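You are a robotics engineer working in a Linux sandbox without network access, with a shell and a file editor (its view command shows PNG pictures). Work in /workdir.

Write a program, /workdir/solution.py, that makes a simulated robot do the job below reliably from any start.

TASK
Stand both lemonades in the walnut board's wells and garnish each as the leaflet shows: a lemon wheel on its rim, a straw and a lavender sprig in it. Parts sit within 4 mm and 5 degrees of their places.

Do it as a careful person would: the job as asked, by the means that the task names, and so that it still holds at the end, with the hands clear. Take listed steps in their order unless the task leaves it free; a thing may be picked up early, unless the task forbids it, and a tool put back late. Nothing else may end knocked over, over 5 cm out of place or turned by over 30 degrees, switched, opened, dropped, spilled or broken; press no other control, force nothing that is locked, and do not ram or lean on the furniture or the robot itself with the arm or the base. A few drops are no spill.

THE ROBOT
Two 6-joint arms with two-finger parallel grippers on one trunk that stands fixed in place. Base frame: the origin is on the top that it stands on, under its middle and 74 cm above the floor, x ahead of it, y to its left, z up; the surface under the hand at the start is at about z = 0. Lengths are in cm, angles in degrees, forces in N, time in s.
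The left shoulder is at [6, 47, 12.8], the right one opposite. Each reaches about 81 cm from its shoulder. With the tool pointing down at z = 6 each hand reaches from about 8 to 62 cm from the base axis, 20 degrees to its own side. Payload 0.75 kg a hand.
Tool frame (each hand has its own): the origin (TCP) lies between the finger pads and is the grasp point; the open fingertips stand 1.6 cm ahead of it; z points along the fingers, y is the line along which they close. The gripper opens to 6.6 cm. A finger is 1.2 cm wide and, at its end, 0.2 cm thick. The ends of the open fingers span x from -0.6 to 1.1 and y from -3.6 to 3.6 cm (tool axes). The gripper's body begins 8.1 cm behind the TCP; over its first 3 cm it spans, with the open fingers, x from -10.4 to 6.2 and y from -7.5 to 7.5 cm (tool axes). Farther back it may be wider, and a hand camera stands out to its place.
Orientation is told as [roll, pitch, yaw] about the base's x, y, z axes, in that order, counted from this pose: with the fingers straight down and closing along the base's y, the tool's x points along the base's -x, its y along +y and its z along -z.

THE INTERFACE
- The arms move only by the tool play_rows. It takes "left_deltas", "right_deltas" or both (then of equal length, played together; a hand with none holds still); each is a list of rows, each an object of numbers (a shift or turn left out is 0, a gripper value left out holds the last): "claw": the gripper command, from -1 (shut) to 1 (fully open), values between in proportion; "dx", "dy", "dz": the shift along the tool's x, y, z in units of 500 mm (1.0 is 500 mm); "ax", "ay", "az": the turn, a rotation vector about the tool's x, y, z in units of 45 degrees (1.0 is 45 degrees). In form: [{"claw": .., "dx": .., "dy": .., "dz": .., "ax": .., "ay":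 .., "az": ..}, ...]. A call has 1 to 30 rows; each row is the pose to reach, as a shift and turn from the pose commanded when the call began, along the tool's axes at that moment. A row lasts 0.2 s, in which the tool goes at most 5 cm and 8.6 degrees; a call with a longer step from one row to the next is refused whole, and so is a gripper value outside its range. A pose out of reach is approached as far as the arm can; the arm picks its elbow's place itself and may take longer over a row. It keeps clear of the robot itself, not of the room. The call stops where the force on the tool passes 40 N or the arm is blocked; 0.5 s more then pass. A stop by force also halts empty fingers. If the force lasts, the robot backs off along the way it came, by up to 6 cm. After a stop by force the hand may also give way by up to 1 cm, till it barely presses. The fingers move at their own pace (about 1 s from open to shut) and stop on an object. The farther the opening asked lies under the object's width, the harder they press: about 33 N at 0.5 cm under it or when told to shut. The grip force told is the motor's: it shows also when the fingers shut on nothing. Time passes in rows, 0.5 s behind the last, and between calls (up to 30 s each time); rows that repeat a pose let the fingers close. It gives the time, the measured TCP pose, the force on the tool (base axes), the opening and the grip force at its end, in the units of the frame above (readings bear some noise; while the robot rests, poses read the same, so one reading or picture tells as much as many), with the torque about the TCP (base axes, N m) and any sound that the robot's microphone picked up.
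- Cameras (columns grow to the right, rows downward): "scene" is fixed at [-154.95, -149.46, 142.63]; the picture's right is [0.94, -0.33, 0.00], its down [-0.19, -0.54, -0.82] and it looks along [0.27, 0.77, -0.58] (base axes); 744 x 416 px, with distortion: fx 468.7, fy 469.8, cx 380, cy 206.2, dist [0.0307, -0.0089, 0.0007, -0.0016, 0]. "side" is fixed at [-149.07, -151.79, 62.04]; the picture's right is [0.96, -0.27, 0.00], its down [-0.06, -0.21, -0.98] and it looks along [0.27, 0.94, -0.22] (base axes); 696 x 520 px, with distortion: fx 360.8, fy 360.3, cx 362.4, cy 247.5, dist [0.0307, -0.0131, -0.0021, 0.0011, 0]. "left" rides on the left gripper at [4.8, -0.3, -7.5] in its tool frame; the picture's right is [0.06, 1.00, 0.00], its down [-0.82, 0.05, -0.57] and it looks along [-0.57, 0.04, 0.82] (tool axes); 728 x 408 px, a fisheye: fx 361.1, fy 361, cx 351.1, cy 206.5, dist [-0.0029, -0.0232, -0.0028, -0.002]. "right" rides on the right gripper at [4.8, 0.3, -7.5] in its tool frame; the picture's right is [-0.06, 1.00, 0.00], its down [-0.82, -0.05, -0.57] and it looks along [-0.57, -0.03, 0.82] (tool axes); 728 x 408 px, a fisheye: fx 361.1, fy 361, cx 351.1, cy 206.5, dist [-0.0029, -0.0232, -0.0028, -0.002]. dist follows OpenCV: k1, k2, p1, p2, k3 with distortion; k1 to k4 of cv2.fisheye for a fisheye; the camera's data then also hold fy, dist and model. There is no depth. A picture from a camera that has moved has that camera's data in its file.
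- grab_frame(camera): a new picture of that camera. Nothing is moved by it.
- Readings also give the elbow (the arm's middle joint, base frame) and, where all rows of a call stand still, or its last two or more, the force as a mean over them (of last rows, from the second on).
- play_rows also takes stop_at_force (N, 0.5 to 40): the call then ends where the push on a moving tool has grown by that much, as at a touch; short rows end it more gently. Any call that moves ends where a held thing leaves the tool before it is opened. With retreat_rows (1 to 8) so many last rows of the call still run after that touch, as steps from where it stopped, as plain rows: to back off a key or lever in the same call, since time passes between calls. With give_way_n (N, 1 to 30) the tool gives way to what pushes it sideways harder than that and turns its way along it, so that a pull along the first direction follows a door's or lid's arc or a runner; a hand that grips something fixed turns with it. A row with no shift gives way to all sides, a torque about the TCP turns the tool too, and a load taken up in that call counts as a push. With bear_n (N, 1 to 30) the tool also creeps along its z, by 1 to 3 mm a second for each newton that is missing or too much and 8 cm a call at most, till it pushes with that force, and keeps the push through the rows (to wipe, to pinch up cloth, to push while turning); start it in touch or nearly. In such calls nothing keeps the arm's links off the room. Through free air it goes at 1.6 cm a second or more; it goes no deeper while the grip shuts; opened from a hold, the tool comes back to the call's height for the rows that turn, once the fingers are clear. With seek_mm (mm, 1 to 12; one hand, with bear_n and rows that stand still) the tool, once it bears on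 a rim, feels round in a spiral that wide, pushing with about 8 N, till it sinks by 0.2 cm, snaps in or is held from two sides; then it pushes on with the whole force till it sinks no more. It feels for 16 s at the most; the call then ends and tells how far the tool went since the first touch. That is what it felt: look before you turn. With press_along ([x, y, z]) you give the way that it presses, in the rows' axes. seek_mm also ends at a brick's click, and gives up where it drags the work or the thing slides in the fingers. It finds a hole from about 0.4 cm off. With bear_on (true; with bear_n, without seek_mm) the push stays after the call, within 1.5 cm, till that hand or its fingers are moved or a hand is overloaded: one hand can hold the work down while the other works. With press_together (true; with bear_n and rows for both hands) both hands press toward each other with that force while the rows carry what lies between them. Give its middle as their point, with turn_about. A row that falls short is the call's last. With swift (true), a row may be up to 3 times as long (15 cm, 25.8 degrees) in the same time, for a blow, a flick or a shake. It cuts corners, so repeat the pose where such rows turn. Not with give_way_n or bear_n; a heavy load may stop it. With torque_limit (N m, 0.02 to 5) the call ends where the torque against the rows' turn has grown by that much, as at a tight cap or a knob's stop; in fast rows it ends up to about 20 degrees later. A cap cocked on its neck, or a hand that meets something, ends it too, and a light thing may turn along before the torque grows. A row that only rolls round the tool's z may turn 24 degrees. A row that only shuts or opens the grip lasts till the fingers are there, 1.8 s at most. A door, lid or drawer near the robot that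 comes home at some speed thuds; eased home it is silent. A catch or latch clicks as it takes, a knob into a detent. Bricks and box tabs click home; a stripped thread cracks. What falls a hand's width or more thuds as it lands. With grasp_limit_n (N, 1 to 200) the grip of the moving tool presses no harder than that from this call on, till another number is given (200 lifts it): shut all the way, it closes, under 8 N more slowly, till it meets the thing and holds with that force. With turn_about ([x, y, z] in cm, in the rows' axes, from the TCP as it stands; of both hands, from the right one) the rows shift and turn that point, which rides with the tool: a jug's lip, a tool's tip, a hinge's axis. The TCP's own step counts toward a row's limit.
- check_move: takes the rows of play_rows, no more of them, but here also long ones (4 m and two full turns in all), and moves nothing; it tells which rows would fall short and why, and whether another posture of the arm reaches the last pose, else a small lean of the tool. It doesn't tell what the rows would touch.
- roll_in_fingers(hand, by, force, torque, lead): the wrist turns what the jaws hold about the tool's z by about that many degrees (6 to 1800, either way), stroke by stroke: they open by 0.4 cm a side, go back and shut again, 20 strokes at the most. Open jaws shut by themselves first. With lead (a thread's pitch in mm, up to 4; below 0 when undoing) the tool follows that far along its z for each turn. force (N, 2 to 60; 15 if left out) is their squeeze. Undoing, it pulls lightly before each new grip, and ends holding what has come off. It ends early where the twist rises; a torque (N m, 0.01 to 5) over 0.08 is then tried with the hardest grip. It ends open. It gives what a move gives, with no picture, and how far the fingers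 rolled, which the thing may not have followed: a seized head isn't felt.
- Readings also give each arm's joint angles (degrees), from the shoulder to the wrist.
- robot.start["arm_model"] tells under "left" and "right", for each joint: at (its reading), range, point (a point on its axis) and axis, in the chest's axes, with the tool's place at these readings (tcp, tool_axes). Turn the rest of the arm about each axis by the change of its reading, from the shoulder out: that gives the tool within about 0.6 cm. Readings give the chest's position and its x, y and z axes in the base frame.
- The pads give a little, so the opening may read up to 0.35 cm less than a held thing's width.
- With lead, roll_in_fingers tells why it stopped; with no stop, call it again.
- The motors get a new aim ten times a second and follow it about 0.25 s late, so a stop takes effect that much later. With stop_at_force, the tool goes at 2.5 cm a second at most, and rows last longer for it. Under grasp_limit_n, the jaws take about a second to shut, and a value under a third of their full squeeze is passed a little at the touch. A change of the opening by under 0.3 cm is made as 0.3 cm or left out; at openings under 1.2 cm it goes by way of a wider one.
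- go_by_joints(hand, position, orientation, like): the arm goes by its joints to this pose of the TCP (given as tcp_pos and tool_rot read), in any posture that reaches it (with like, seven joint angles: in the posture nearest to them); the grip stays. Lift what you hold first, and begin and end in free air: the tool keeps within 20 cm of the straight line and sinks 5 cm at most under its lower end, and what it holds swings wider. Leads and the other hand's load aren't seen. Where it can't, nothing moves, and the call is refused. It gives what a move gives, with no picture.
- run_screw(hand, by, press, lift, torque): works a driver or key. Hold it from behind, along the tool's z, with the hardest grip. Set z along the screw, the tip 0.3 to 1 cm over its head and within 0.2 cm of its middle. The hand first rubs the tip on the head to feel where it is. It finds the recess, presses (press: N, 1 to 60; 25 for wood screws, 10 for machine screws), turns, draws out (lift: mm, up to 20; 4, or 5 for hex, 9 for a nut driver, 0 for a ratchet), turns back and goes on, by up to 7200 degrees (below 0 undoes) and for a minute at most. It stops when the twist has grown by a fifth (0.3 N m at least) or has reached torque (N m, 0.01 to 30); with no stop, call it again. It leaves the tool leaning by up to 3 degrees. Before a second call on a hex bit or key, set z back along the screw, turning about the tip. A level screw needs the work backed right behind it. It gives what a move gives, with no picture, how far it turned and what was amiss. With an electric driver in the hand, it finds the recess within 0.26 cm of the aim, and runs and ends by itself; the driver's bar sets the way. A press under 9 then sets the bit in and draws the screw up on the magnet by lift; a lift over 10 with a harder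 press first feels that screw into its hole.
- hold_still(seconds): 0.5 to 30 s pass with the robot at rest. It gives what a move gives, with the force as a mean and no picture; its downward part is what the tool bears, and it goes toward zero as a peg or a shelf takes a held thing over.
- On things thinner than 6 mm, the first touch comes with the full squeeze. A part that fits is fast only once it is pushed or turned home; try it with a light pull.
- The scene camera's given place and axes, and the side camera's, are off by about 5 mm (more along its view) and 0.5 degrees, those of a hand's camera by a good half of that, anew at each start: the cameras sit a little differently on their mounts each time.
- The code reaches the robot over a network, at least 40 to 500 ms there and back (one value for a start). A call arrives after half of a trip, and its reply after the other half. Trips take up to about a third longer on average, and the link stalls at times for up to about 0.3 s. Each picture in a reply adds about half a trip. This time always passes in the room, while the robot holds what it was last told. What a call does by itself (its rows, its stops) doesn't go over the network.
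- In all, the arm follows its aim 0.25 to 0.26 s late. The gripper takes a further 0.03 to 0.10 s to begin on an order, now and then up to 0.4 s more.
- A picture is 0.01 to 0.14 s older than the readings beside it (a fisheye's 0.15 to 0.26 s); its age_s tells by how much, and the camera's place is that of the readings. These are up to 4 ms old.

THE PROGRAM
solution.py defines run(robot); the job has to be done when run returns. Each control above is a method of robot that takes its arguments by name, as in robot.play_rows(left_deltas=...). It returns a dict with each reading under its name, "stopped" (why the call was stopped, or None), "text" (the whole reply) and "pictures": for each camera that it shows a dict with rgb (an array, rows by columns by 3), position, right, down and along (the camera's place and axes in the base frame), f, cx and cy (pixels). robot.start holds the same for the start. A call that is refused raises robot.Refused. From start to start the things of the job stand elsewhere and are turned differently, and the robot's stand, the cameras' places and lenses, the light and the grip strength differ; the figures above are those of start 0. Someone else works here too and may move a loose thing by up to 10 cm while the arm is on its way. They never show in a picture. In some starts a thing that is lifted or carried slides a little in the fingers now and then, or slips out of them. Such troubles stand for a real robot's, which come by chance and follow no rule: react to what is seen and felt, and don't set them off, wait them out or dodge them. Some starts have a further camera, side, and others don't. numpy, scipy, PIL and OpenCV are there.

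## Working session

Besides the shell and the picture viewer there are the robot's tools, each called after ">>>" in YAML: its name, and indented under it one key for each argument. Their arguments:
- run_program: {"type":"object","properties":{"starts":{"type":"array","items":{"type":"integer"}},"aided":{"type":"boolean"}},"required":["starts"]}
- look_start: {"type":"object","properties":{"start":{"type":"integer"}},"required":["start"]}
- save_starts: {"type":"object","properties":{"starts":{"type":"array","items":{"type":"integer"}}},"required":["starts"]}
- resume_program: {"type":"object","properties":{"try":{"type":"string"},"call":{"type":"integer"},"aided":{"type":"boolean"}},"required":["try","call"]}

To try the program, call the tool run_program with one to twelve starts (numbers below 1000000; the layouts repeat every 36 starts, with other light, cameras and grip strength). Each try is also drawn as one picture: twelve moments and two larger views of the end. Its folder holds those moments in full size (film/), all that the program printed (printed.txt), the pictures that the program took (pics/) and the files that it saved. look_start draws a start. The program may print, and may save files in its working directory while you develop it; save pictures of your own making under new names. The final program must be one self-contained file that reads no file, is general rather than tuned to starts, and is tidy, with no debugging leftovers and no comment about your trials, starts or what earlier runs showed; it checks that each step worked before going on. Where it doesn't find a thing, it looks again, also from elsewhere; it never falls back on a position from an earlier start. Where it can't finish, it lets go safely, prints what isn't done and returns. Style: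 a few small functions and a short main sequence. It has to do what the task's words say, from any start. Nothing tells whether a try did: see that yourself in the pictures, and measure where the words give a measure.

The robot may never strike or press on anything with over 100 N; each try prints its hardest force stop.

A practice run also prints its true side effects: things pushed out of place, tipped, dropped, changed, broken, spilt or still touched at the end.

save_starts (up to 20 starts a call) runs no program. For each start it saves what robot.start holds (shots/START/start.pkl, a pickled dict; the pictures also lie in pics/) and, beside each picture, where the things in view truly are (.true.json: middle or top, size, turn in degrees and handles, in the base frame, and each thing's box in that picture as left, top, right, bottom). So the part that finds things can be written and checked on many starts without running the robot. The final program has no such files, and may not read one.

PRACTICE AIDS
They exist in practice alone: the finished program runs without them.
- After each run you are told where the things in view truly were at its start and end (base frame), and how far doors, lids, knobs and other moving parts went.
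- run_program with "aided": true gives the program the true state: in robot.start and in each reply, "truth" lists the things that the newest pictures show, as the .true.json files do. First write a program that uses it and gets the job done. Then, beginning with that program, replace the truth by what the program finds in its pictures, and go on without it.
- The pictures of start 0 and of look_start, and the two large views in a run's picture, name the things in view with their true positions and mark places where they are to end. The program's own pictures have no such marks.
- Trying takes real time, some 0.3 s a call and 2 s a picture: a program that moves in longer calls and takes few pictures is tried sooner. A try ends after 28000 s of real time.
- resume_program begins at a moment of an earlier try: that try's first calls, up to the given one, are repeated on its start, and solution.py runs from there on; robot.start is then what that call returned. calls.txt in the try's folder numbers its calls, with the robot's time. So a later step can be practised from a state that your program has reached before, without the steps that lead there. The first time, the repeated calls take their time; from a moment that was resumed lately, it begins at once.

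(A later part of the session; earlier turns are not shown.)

>>> run_program:
  starts: [111,112,113,114,115,116,117,118,119,138,139,143]

```text
start 111: the program ran to its end; ended at 1829 s after 1096 calls; force stops 0; side effects: none; picture: runs/151_start111/film.png
truly, at the start (base frame, cm): walnut serving board middle [18.0, 4.5, 0.9], turned -93.0 degrees; slim lemonade glass middle [5.2, 10.1, 7.5], turned -68.0 degrees; slit lemon wheel middle [20.1, -21.1, 3.2], turned 9.0 degrees; copper straw middle [33.7, -22.4, 10.6], turned -70.0 degrees; cut lavender sprig middle [29.3, 18.6, 11.2], turned -89.0 degrees; slim lemonade glass middle [7.5, 26.5, 7.5], turned -72.0 degrees; slit lemon wheel middle [21.0, -26.6, 3.2], turned 9.0 degrees; copper straw middle [35.6, -27.7, 10.6], turned -70.0 degrees; cut lavender sprig middle [15.7, 32.7, 11.2], turned -91.0 degrees; leaflet middle [48.0, 12.8, 13.3], turned -103.0 degrees; white bud vase middle [28.6, 21.1, 3.5], turned -88.0 degrees; bamboo straw holder middle [34.6, -25.0, 2.5], turned -70.0 degrees; steel garnish dish middle [23.8, -23.3, 1.8], turned -81.0 degrees; white bud vase middle [14.6, 35.0, 3.5], turned -89.0 degrees
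truly, at the end (base frame, cm): walnut serving board middle [18.0, 4.5, 0.9], turned -93.0 degrees; slim lemonade glass middle [17.6, -1.7, 8.3], turned -58.0 degrees; slit lemon wheel middle [17.6, -4.4, 15.4], turned 87.0 degrees; copper straw middle [18.4, -1.2, 12.0], turned -36.0 degrees; cut lavender sprig middle [17.1, -0.9, 13.5], turned -8.0 degrees; slim lemonade glass middle [18.4, 10.4, 8.3], turned -80.0 degrees; slit lemon wheel middle [18.4, 13.2, 15.4], turned 87.0 degrees; copper straw middle [19.0, 9.6, 12.0], turned -66.0 degrees; cut lavender sprig middle [17.7, 9.8, 13.5], turned -18.0 degrees; white bud vase middle [14.6, 35.0, 3.5], turned -89.0 degrees; steel garnish dish middle [23.9, -23.3, 1.8], turned -81.0 degrees; white bud vase middle [28.6, 21.1, 3.5], turned -88.0 degrees; bamboo straw holder middle [34.6, -25.0, 2.5], turned -70.0 degrees; leaflet middle [48.0, 12.8, 13.3], turned -103.0 degrees
the left straw is not in its place

start 112: the program ran to its end; ended at 1986 s after 1022 calls; force stops 0; side effects: none; picture: runs/151_start112/film.png
truly, at the start (base frame, cm): walnut serving board middle [16.5, 2.7, 0.9], turned -104.0 degrees; slim lemonade glass middle [13.7, 22.0, 7.5], turned -62.0 degrees; slit lemon wheel middle [10.4, -20.9, 3.2], turned 3.0 degrees; copper straw middle [24.1, -21.2, 10.6], turned -84.0 degrees; cut lavender sprig middle [28.0, 18.3, 11.2], turned -88.0 degrees; slim lemonade glass middle [2.0, 30.1, 7.5], turned -107.0 degrees; slit lemon wheel middle [10.7, -26.5, 3.2], turned 3.0 degrees; copper straw middle [24.7, -26.8, 10.6], turned -84.0 degrees; cut lavender sprig middle [37.5, 23.4, 11.2], turned -56.0 degrees; leaflet middle [44.3, -8.6, 13.3], turned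 -97.0 degrees; white bud vase middle [27.2, 20.8, 3.5], turned -87.0 degrees; white bud vase middle [35.3, 24.7, 3.5], turned -54.0 degrees; bamboo straw holder middle [24.4, -24.0, 2.5], turned -84.0 degrees; steel garnish dish middle [13.9, -23.6, 1.8], turned -87.0 degrees
truly, at the end (base frame, cm): walnut serving board middle [16.5, 2.7, 0.9], turned -104.0 degrees; slim lemonade glass middle [15.1, -3.3, 8.3], turned -61.0 degrees; slit lemon wheel middle [18.7, 11.0, 15.4], turned 75.0 degrees; copper straw middle [15.9, -2.6, 12.0], turned -64.0 degrees; cut lavender sprig middle [14.6, -2.2, 13.5], turned -21.0 degrees; slim lemonade glass middle [18.1, 8.4, 8.3], turned -32.0 degrees; slit lemon wheel middle [14.6, -5.9, 15.4], turned 76.0 degrees; copper straw middle [18.5, 7.7, 12.0], turned -55.0 degrees; cut lavender sprig middle [17.3, 8.3, 13.5], turned -28.0 degrees; bamboo straw holder middle [24.4, -24.0, 2.5], turned -84.0 degrees; steel garnish dish middle [13.9, -23.6, 1.8], turned -87.0 degrees; white bud vase middle [27.2, 20.9, 3.5], turned -86.0 degrees; white bud vase middle [35.3, 24.7, 3.5], turned -54.0 degrees

start 113: the program ran to its end; ended at 2821 s after 1686 calls; force stops 0; side effects: none; picture: runs/151_start113/film.png
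truly, at the start (base frame, cm): walnut serving board middle [19.0, -1.5, 0.9], turned -74.0 degrees; slim lemonade glass middle [15.9, 17.1, 7.5], turned -84.0 degrees; slit lemon wheel middle [5.9, -21.8, 3.2], turned 5.0 degrees; copper straw middle [25.4, -20.8, 10.6], turned -117.0 degrees; cut lavender sprig middle [35.0, 20.7, 11.2], turned -93.0 degrees; slim lemonade glass middle [1.3, 22.1, 7.5], turned -53.0 degrees; slit lemon wheel middle [6.3, -27.4, 3.2], turned 5.0 degrees; copper straw middle [22.9, -25.8, 10.6], turned -117.0 degrees; cut lavender sprig middle [16.8, 27.2, 11.2], turned -103.0 degrees; leaflet middle [44.5, -9.1, 13.3], turned -94.0 degrees; bamboo straw holder middle [24.1, -23.3, 2.5], turned -117.0 degrees; white bud vase middle [34.5, 23.2, 3.5], turned -92.0 degrees; steel garnish dish middle [9.4, -24.3, 1.8], turned -85.0 degrees; white bud vase middle [16.2, 29.7, 3.5], turned -101.0 degrees
truly, at the end (base frame, cm): walnut serving board middle [19.0, -1.5, 0.9], turned -74.0 degrees; slim lemonade glass middle [17.3, 4.2, 8.3], turned -170.0 degrees; slit lemon wheel middle [21.3, -9.9, 15.4], turned -74.0 degrees; copper straw middle [21.1, -6.3, 12.0], turned -96.0 degrees; cut lavender sprig middle [16.8, 3.4, 13.5], turned -86.0 degrees; slim lemonade glass middle [20.6, -7.3, 8.3], turned -22.0 degrees; slit lemon wheel middle [16.5, 6.8, 15.4], turned 106.0 degrees; copper straw middle [18.1, 3.7, 12.0], turned -83.0 degrees; cut lavender sprig middle [19.9, -6.8, 13.5], turned -35.0 degrees; white bud vase middle [16.2, 29.7, 3.5], turned -101.0 degrees; bamboo straw holder middle [24.0, -23.3, 2.5], turned -118.0 degrees; steel garnish dish middle [9.5, -24.3, 1.8], turned -86.0 degrees; white bud vase middle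 [34.5, 23.2, 3.5], turned -92.0 degrees
the left straw is not in its place
the left straw is not in its place
the left straw is not in its place
the left lemon wheel is not in its place
the left lavender sprig is not in its place

start 114: the program ran to its end; ended at 1537 s after 975 calls; force stops 0; side effects: none; picture: runs/151_start114/film.png
truly, at the start (base frame, cm): walnut serving board middle [16.3, 2.4, 0.9], turned -90.0 degrees; slim lemonade glass middle [3.4, 11.2, 7.5], turned -55.0 degrees; slit lemon wheel middle [12.5, -24.4, 3.2], turned -8.0 degrees; copper straw middle [27.6, -19.4, 10.6], turned -103.0 degrees; cut lavender sprig middle [17.7, 23.6, 11.2], turned -75.0 degrees; slim lemonade glass middle [3.3, 24.2, 7.5], turned -105.0 degrees; slit lemon wheel middle [11.7, -30.0, 3.2], turned -8.0 degrees; copper straw middle [26.3, -24.8, 10.6], turned -103.0 degrees; cut lavender sprig middle [28.2, 19.7, 11.2], turned -74.0 degrees; white bud vase middle [26.6, 21.6, 3.5], turned -72.0 degrees; bamboo straw holder middle [26.9, -22.1, 2.5], turned -103.0 degrees; white bud vase middle [16.4, 25.9, 3.5], turned -74.0 degrees; leaflet middle [48.7, -5.1, 13.3], turned -78.0 degrees; steel garnish dish middle [15.4, -27.7, 1.8], turned -98.0 degrees
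truly, at the end (base frame, cm): walnut serving board middle [16.3, 2.5, 0.9], turned -90.0 degrees; slim lemonade glass middle [16.4, 8.4, 8.3], turned -27.0 degrees; slit lemon wheel middle [16.4, 11.1, 15.4], turned 90.0 degrees; copper straw middle [17.0, -3.0, 12.0], turned -83.0 degrees; cut lavender sprig middle [15.7, 7.6, 13.5], turned 9.0 degrees; slim lemonade glass middle [16.3, -3.6, 8.3], turned -83.0 degrees; slit lemon wheel middle [16.3, -6.3, 15.4], turned -91.0 degrees; copper straw middle [16.9, 7.9, 12.0], turned -64.0 degrees; cut lavender sprig middle [15.7, -2.8, 13.5], turned -33.0 degrees; white bud vase middle [16.4, 25.8, 3.5], turned -74.0 degrees; steel garnish dish middle [15.4, -27.7, 1.8], turned -98.0 degrees; white bud vase middle [26.6, 21.6, 3.5], turned -72.0 degrees; bamboo straw holder middle [26.9, -22.1, 2.5], turned -103.0 degrees

start 115: the program ran to its end; ended at 2463 s after 1401 calls; force stops 0; side effects: none; picture: runs/151_start115/film.png
truly, at the start (base frame, cm): walnut serving board middle [16.0, 1.9, 0.9], turned -77.0 degrees; slim lemonade glass middle [2.0, 10.3, 7.5], turned -110.0 degrees; slit lemon wheel middle [14.6, -26.0, 3.2], turned 17.0 degrees; copper straw middle [38.9, -18.8, 10.6], turned -91.0 degrees; cut lavender sprig middle [34.3, 7.5, 11.2], turned -97.0 degrees; slim lemonade glass middle [14.0, 22.7, 7.5], turned -75.0 degrees; slit lemon wheel middle [16.2, -31.3, 3.2], turned 17.0 degrees; copper straw middle [38.8, -24.4, 10.6], turned -91.0 degrees; cut lavender sprig middle [24.8, 24.9, 11.2], turned -124.0 degrees; white bud vase middle [33.9, 10.0, 3.5], turned -96.0 degrees; bamboo straw holder middle [38.8, -21.6, 2.5], turned -91.0 degrees; leaflet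 middle [50.3, 7.7, 13.3], turned -85.0 degrees; white bud vase middle [25.2, 27.4, 3.5], turned -122.0 degrees; steel garnish dish middle [18.6, -27.7, 1.8], turned -73.0 degrees
truly, at the end (base frame, cm): walnut serving board middle [16.0, 1.9, 0.9], turned -77.0 degrees; slim lemonade glass middle [14.7, 7.6, 8.3], turned -95.0 degrees; slit lemon wheel middle [14.0, 10.3, 15.4], turned 104.0 degrees; copper straw middle [17.9, -3.2, 12.0], turned -33.0 degrees; cut lavender sprig middle [14.0, 6.9, 13.5], turned -91.0 degrees; slim lemonade glass middle [17.5, -4.0, 8.3], turned -77.0 degrees; slit lemon wheel middle [18.1, -6.6, 15.4], turned 103.0 degrees; copper straw middle [15.3, 7.4, 12.0], turned -24.0 degrees; cut lavender sprig middle [16.7, -3.5, 13.5], turned -159.0 degrees; white bud vase middle [25.2, 27.4, 3.5], turned -122.0 degrees; steel garnish dish middle [18.6, -27.7, 1.8], turned -73.0 degrees; bamboo straw holder middle [38.8, -21.6, 2.5], turned -91.0 degrees; white bud vase middle [33.9, 10.0, 3.5], turned -96.0 degrees
the left lavender sprig is not in its place
the right lavender sprig is not in its place

start 116: the program ran to its end; ended at 1676 s after 1033 calls; force stops 0; side effects: none; picture: runs/151_start116/film.png
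truly, at the start (base frame, cm): walnut serving board middle [23.8, 0.3, 0.9], turned -67.0 degrees; slim lemonade glass middle [0.2, 19.8, 7.5], turned -96.0 degrees; slit lemon wheel middle [9.9, -24.8, 3.2], turned -30.0 degrees; copper straw middle [28.0, -19.5, 10.6], turned -118.0 degrees; cut lavender sprig middle [27.7, 19.5, 11.2], turned -91.0 degrees; slim lemonade glass middle [9.9, 24.4, 7.5], turned -85.0 degrees; slit lemon wheel middle [7.1, -29.6, 3.2], turned -30.0 degrees; copper straw middle [25.3, -24.4, 10.6], turned -118.0 degrees; cut lavender sprig middle [15.9, 31.7, 11.2], turned -108.0 degrees; bamboo straw holder middle [26.7, -22.0, 2.5], turned -118.0 degrees; leaflet middle [47.2, 5.1, 13.3], turned -93.0 degrees; white bud vase middle [27.1, 22.0, 3.5], turned -90.0 degrees; steel garnish dish middle [11.4, -28.9, 1.8], turned -120.0 degrees; white bud vase middle [15.5, 34.3, 3.5], turned -106.0 degrees
truly, at the end (base frame, cm): walnut serving board middle [23.8, 0.3, 0.9], turned -67.0 degrees; slim lemonade glass middle [26.0, -5.1, 8.3], turned -30.0 degrees; slit lemon wheel middle [27.2, -7.6, 15.4], turned -67.0 degrees; copper straw middle [26.5, -4.3, 12.0], turned -98.0 degrees; cut lavender sprig middle [25.2, -4.9, 13.5], turned -9.0 degrees; slim lemonade glass middle [21.7, 5.8, 8.3], turned -111.0 degrees; slit lemon wheel middle [20.6, 8.3, 15.4], turned 114.0 degrees; copper straw middle [22.5, 5.4, 12.0], turned -93.0 degrees; cut lavender sprig middle [21.2, 5.1, 13.5], turned -11.0 degrees; white bud vase middle [15.5, 34.3, 3.5], turned -106.0 degrees; steel garnish dish middle [11.4, -28.9, 1.8], turned -120.0 degrees; white bud vase middle [27.1, 22.0, 3.5], turned -90.0 degrees; bamboo straw holder middle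 [26.6, -22.0, 2.5], turned -118.0 degrees

start 117: the program ran to its end; ended at 1765 s after 982 calls; force stops 0; side effects: none; picture: runs/151_start117/film.png
truly, at the start (base frame, cm): walnut serving board middle [17.1, -1.3, 0.9], turned -102.0 degrees; slim lemonade glass middle [18.8, 17.7, 7.5], turned -106.0 degrees; slit lemon wheel middle [5.9, -23.3, 3.2], turned -22.0 degrees; copper straw middle [20.0, -25.5, 10.6], turned -93.0 degrees; cut lavender sprig middle [27.7, 19.5, 11.2], turned -91.0 degrees; slim lemonade glass middle [10.0, 27.7, 7.5], turned -75.0 degrees; slit lemon wheel middle [3.8, -28.5, 3.2], turned -22.0 degrees; copper straw middle [19.7, -31.1, 10.6], turned -93.0 degrees; cut lavender sprig middle [22.9, 33.0, 11.2], turned -123.0 degrees; white bud vase middle [27.1, 22.0, 3.5], turned -90.0 degrees; leaflet middle [48.2, 1.0, 13.3], turned -104.0 degrees; bamboo straw holder middle [19.9, -28.3, 2.5], turned -93.0 degrees; white bud vase middle [23.3, 35.5, 3.5], turned -121.0 degrees; steel garnish dish middle [8.0, -27.1, 1.8], turned -112.0 degrees
truly, at the end (base frame, cm): walnut serving board middle [17.1, -1.3, 0.9], turned -102.0 degrees; slim lemonade glass middle [15.7, -7.1, 8.3], turned -100.0 degrees; slit lemon wheel middle [15.1, -9.7, 15.4], turned -102.0 degrees; copper straw middle [16.5, -6.6, 12.0], turned -98.0 degrees; cut lavender sprig middle [15.2, -6.2, 13.5], turned -30.0 degrees; slim lemonade glass middle [18.4, 4.5, 8.3], turned -77.0 degrees; slit lemon wheel middle [19.0, 7.1, 15.4], turned 78.0 degrees; copper straw middle [18.9, 3.9, 12.0], turned -36.0 degrees; cut lavender sprig middle [17.6, 4.4, 13.5], turned -114.0 degrees; white bud vase middle [23.3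, 35.5, 3.5], turned -121.0 degrees; bamboo straw holder middle [19.9, -28.3, 2.5], turned -93.0 degrees; steel garnish dish middle [8.0, -27.1, 1.8], turned -112.0 degrees; white bud vase middle [27.1, 22.0, 3.5], turned -90.0 degrees

start 118: the program ran to its end; ended at 1858 s after 996 calls; force stops 0; side effects: none; picture: runs/151_start118/film.png
truly, at the start (base frame, cm): walnut serving board middle [16.5, 0.6, 0.9], turned -114.0 degrees; slim lemonade glass middle [8.0, 22.4, 7.5], turned -72.0 degrees; slit lemon wheel middle [0.7, -22.4, 3.2], turned 24.0 degrees; copper straw middle [25.7, -19.0, 10.6], turned -96.0 degrees; cut lavender sprig middle [23.3, 18.7, 11.2], turned -58.0 degrees; slim lemonade glass middle [16.0, 36.1, 7.5], turned -99.0 degrees; slit lemon wheel middle [2.9, -27.6, 3.2], turned 24.0 degrees; copper straw middle [25.1, -24.6, 10.6], turned -96.0 degrees; cut lavender sprig middle [34.0, 30.1, 11.2], turned -72.0 degrees; leaflet middle [44.9, 1.4, 13.3], turned -84.0 degrees; bamboo straw holder middle [25.4, -21.8, 2.5], turned -96.0 degrees; white bud vase middle [21.5, 20.4, 3.5], turned -57.0 degrees; white bud vase middle [32.2, 32.0, 3.5], turned -70.0 degrees; steel garnish dish middle [4.9, -23.7, 1.8], turned -66.0 degrees
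truly, at the end (base frame, cm): walnut serving board middle [16.5, 0.6, 0.9], turned -114.0 degrees; slim lemonade glass middle [14.0, -4.8, 8.3], turned -56.0 degrees; slit lemon wheel middle [13.0, -7.4, 15.4], turned 66.0 degrees; copper straw middle [14.8, -4.4, 12.0], turned -77.0 degrees; cut lavender sprig middle [13.6, -4.1, 13.5], turned -29.0 degrees; slim lemonade glass middle [19.0, 6.1, 8.3], turned 125.0 degrees; slit lemon wheel middle [20.1, 8.6, 15.4], turned 67.0 degrees; copper straw middle [19.3, 5.4, 12.0], turned -69.0 degrees; cut lavender sprig middle [18.1, 5.9, 13.5], turned -32.0 degrees; white bud vase middle [32.2, 32.0, 3.5], turned -70.0 degrees; bamboo straw holder middle [25.4, -21.8, 2.5], turned -96.0 degrees; white bud vase middle [21.5, 20.4, 3.5], turned -57.0 degrees; steel garnish dish middle [4.8, -23.7, 1.8], turned -66.0 degrees

start 119: the program ran to its end; ended at 1839 s after 1169 calls; force stops 0; side effects: none; picture: runs/151_start119/film.png
truly, at the start (base frame, cm): walnut serving board middle [19.7, 0.0, 0.9], turned -94.0 degrees; slim lemonade glass middle [11.9, 25.0, 7.5], turned -88.0 degrees; slit lemon wheel middle [0.8, -17.5, 3.2], turned 22.0 degrees; copper straw middle [25.4, -19.3, 10.6], turned -61.0 degrees; cut lavender sprig middle [31.0, 16.5, 11.2], turned -86.0 degrees; slim lemonade glass middle [0.9, 26.1, 7.5], turned -109.0 degrees; slit lemon wheel middle [2.9, -22.7, 3.2], turned 22.0 degrees; copper straw middle [28.1, -24.2, 10.6], turned -61.0 degrees; cut lavender sprig middle [20.4, 29.9, 11.2], turned -103.0 degrees; bamboo straw holder middle [26.7, -21.7, 2.5], turned -61.0 degrees; leaflet middle [47.7, -5.3, 13.3], turned -93.0 degrees; white bud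 vase middle [30.2, 19.0, 3.5], turned -85.0 degrees; white bud vase middle [19.9, 32.4, 3.5], turned -101.0 degrees; steel garnish dish middle [5.0, -18.9, 1.8], turned -68.0 degrees
truly, at the end (base frame, cm): walnut serving board middle [19.7, 0.0, 0.9], turned -94.0 degrees; slim lemonade glass middle [20.1, 6.0, 8.3], turned -79.0 degrees; slit lemon wheel middle [20.2, 8.6, 15.4], turned 86.0 degrees; copper straw middle [20.1, -5.3, 12.0], turned -43.0 degrees; cut lavender sprig middle [18.7, -5.3, 13.5], turned 19.0 degrees; slim lemonade glass middle [19.4, -6.0, 8.3], turned -95.0 degrees; slit lemon wheel middle [19.1, -8.7, 15.4], turned 86.0 degrees; copper straw middle [20.8, 5.4, 12.0], turned -26.0 degrees; cut lavender sprig middle [19.4, 5.5, 13.5], turned -18.0 degrees; white bud vase middle [19.9, 32.4, 3.5], turned -101.0 degrees; bamboo straw holder middle [26.7, -21.7, 2.5], turned -61.0 degrees; white bud vase middle [30.2, 19.0, 3.5], turned -85.0 degrees; steel garnish dish middle [5.0, -18.9, 1.8], turned -68.0 degrees
the right lavender sprig is not in its place

start 138: the program ran to its end; ended at 1883 s after 1045 calls; force stops 0; side effects: none; picture: runs/151_start138/film.png
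truly, at the start (base frame, cm): walnut serving board middle [21.5, -1.9, 0.9], turned -77.0 degrees; slim lemonade glass middle [3.1, 10.6, 7.5], turned -122.0 degrees; slit lemon wheel middle [1.9, -21.8, 3.2], turned 7.0 degrees; copper straw middle [26.4, -21.6, 10.6], turned -99.0 degrees; cut lavender sprig middle [22.2, 22.3, 11.2], turned -88.0 degrees; slim lemonade glass middle [2.6, 20.7, 7.5], turned -112.0 degrees; slit lemon wheel middle [2.5, -27.4, 3.2], turned 7.0 degrees; copper straw middle [25.5, -27.2, 10.6], turned -99.0 degrees; cut lavender sprig middle [34.7, 30.7, 11.2], turned -71.0 degrees; leaflet middle [45.5, -9.8, 13.3], turned -83.0 degrees; bamboo straw holder middle [26.0, -24.4, 2.5], turned -99.0 degrees; white bud vase middle [21.5, 24.8, 3.5], turned -87.0 degrees; white bud vase middle [32.9, 32.5, 3.5], turned -69.0 degrees; steel garnish dish middle [5.5, -24.2, 1.8], turned -83.0 degrees
truly, at the end (base frame, cm): walnut serving board middle [21.5, -1.9, 0.9], turned -77.0 degrees; slim lemonade glass middle [20.1, 4.0, 8.3], turned -88.0 degrees; slit lemon wheel middle [19.5, 6.7, 15.4], turned -79.0 degrees; copper straw middle [23.3, -6.9, 12.0], turned -91.0 degrees; cut lavender sprig middle [19.6, 3.2, 13.5], turned 5.0 degrees; slim lemonade glass middle [22.8, -7.9, 8.3], turned -68.0 degrees; slit lemon wheel middle [23.4, -10.6, 15.4], turned -77.0 degrees; copper straw middle [20.9, 3.6, 12.0], turned -53.0 degrees; cut lavender sprig middle [22.0, -7.4, 13.5], turned -29.0 degrees; white bud vase middle [21.5, 24.8, 3.5], turned -87.0 degrees; bamboo straw holder middle [26.0, -24.4, 2.5], turned -99.0 degrees; white bud vase middle [32.9, 32.5, 3.5], turned -69.0 degrees; steel garnish dish middle [5.5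, -24.2, 1.8], turned -83.0 degrees
the glass has slipped out of the fingers

start 139: the program ran to its end; ended at 1778 s after 1027 calls; force stops 0; side effects: none; picture: runs/151_start139/film.png
truly, at the start (base frame, cm): walnut serving board middle [21.2, -9.4, 0.9], turned -101.0 degrees; slim lemonade glass middle [7.9, 12.9, 7.5], turned -107.0 degrees; slit lemon wheel middle [1.4, -25.6, 3.2], turned 12.0 degrees; copper straw middle [35.7, -32.8, 10.6], turned -122.0 degrees; cut lavender sprig middle [20.9, 12.2, 11.2], turned -78.0 degrees; slim lemonade glass middle [0.9, 21.7, 7.5], turned -79.0 degrees; slit lemon wheel middle [2.5, -31.1, 3.2], turned 12.0 degrees; copper straw middle [32.8, -37.5, 10.6], turned -122.0 degrees; cut lavender sprig middle [22.4, 23.6, 11.2], turned -80.0 degrees; leaflet middle [44.0, 1.4, 13.3], turned -97.0 degrees; white bud vase middle [19.7, 14.5, 3.5], turned -76.0 degrees; bamboo straw holder middle [34.2, -35.2, 2.5], turned -122.0 degrees; white bud vase middle [20.9, 25.7, 3.5], turned -78.0 degrees; steel garnish dish middle [5.2, -27.7, 1.8], turned -78.0 degrees
truly, at the end (base frame, cm): walnut serving board middle [21.2, -9.4, 0.9], turned -101.0 degrees; slim lemonade glass middle [22.3, -3.7, 8.3], turned -82.0 degrees; slit lemon wheel middle [22.8, -1.0, 15.4], turned -100.0 degrees; copper straw middle [21.1, -14.9, 12.0], turned -80.0 degrees; cut lavender sprig middle [19.7, -14.6, 13.5], turned -52.0 degrees; slim lemonade glass middle [19.9, -15.4, 8.3], turned -47.0 degrees; slit lemon wheel middle [19.5, -18.0, 15.4], turned -101.0 degrees; copper straw middle [22.6, -4.3, 12.0], turned -61.0 degrees; cut lavender sprig middle [21.4, -3.9, 13.5], turned -48.0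 degrees; white bud vase middle [20.9, 25.8, 3.5], turned -78.0 degrees; bamboo straw holder middle [34.2, -35.2, 2.5], turned -122.0 degrees; steel garnish dish middle [5.2, -27.7, 1.8], turned -78.0 degrees; white bud vase middle [19.7, 14.4, 3.5], turned -76.0 degrees

start 143: the program ran to its end; ended at 2725 s after 1459 calls; force stops 0; side effects: none; picture: runs/151_start143/film.png
truly, at the start (base frame, cm): walnut serving board middle [15.5, 0.1, 0.9], turned -87.0 degrees; slim lemonade glass middle [5.6, 19.6, 7.5], turned -129.0 degrees; slit lemon wheel middle [16.1, -24.6, 3.2], turned -27.0 degrees; copper straw middle [32.3, -7.6, 10.6], turned -89.0 degrees; cut lavender sprig middle [28.6, 7.0, 11.2], turned -108.0 degrees; slim lemonade glass middle [8.7, 31.9, 7.5], turned -87.0 degrees; slit lemon wheel middle [13.6, -29.6, 3.2], turned -27.0 degrees; copper straw middle [32.5, -13.2, 10.6], turned -89.0 degrees; cut lavender sprig middle [19.3, 19.8, 11.2], turned -130.0 degrees; white bud vase middle [28.7, 9.5, 3.5], turned -107.0 degrees; leaflet middle [48.2, 0.7, 13.3], turned -86.0 degrees; bamboo straw holder middle [32.4, -10.4, 2.5], turned -89.0 degrees; steel garnish dish middle [17.9, -28.6, 1.8], turned -117.0 degrees; white bud vase middle [19.9, 22.3, 3.5], turned -128.0 degrees
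truly, at the end (base frame, cm): walnut serving board middle [15.5, 0.1, 0.9], turned -87.0 degrees; slim lemonade glass middle [15.8, -6.0, 8.3], turned -129.0 degrees; slit lemon wheel middle [15.1, 8.9, 15.4], turned -87.0 degrees; copper straw middle [16.5, -5.5, 12.0], turned -17.0 degrees; cut lavender sprig middle [14.6, 5.4, 13.5], turned -83.0 degrees; slim lemonade glass middle [15.3, 6.2, 8.3], turned 102.0 degrees; slit lemon wheel middle [16.0, -8.7, 15.4], turned -86.0 degrees; copper straw middle [15.8, 5.7, 12.0], turned -48.0 degrees; cut lavender sprig middle [15.4, -5.5, 13.5], turned -167.0 degrees; steel garnish dish middle [18.1, -28.7, 1.8], turned -115.0 degrees; white bud vase middle [19.9, 22.3, 3.5], turned -128.0 degrees; bamboo straw holder middle [32.4, -10.4, 2.5], turned -89.0 degrees; white bud vase middle [28.7, 9.5, 3.5], turned -107.0 degrees
the lemon wheel has slipped out of the fingers
the right straw is not in its place
the right lavender sprig is not in its place
the right straw is not in its place
the right straw is not in its place
the right lavender sprig is not in its place
the right lavender sprig is not in its place
```

View /workdir/runs/151_start143/film.png

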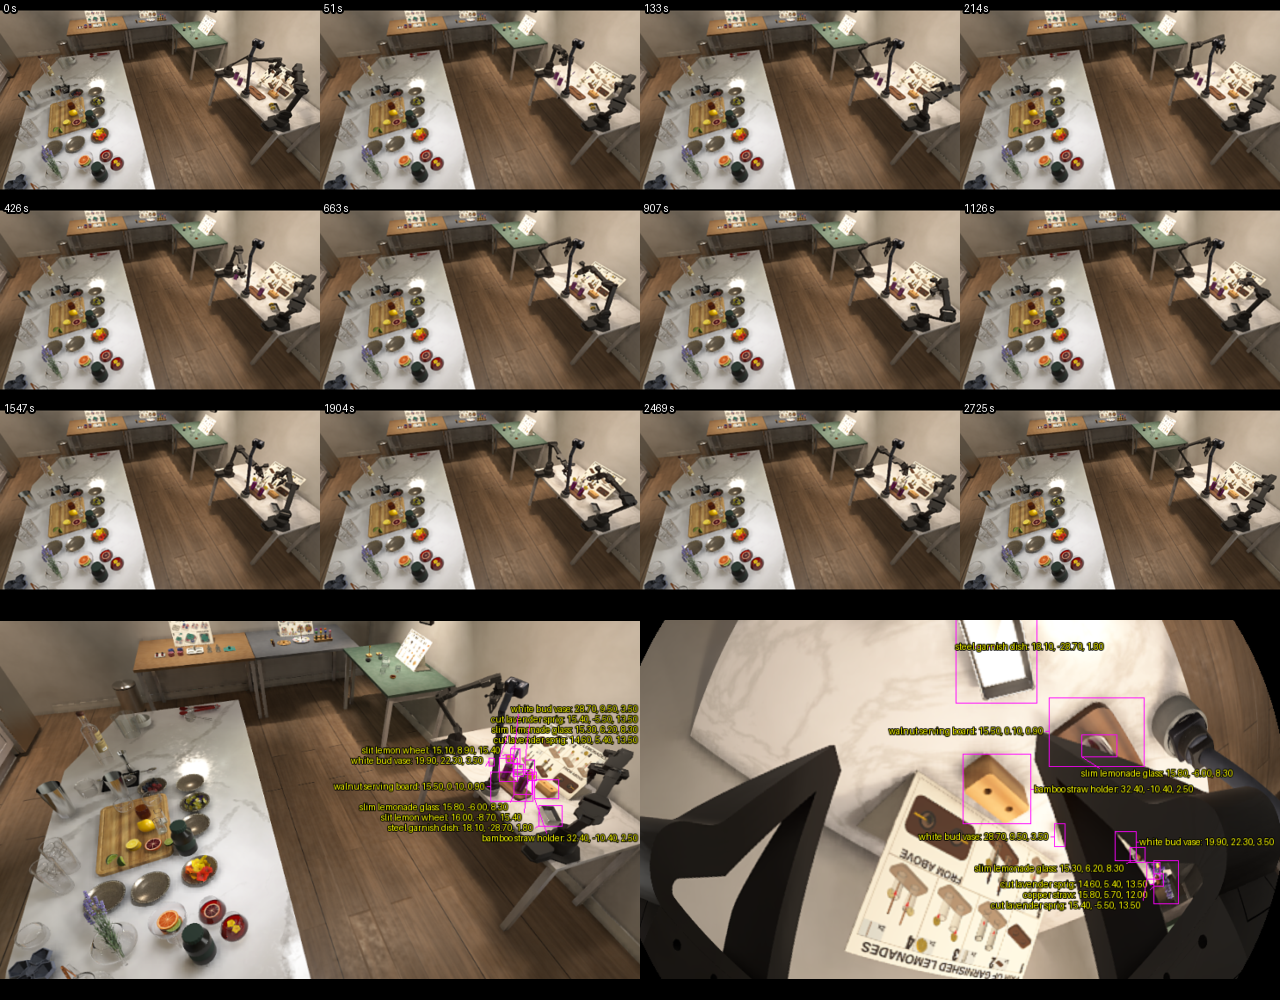

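```bash
cd /workdir && ls -la && cmp solution.py old/final_H.py && echo same && wc -l solution.py && ls old | head -50
```

```text
total 136
drwxr-xr-x  10 agent agent  4096 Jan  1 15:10 .
drwxr-xr-x  22 root  root   4096 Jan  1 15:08 ..
-rw-r--r--   1 agent agent    30 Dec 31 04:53 .gitignore
drwxr-xr-x   2 agent agent  4096 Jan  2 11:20 __pycache__
drwxr-xr-x   2 agent agent  4096 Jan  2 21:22 dev
drwxr-xr-x  18 agent agent  4096 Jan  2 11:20 old
drwxr-xr-x   2 agent agent  4096 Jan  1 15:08 pics
drwxr-xr-x 302 agent agent 12288 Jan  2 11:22 runs
drwxr-xr-x  83 agent agent  4096 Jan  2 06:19 shots
-rw-r--r--   1 agent agent 85438 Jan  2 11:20 solution.py
drwxr-xr-x   2 agent agent  4096 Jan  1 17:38 src
drwxr-xr-x   3 agent agent  4096 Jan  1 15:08 start0
same
1772 solution.py
a_geom.py
b_view.py
c_arm.py
d_plan.py
dev
e_cell.py
final_A.py
final_B.py
final_C.py
final_D.py
final_E.py
final_F.py
final_G.py
final_H.py
src_0300
src_0714
src_0900
src_1315
src_1430
src_1900
src_2100
src_2300
src_B
src_C
src_D
src_E
src_F
src_G
src_H
```

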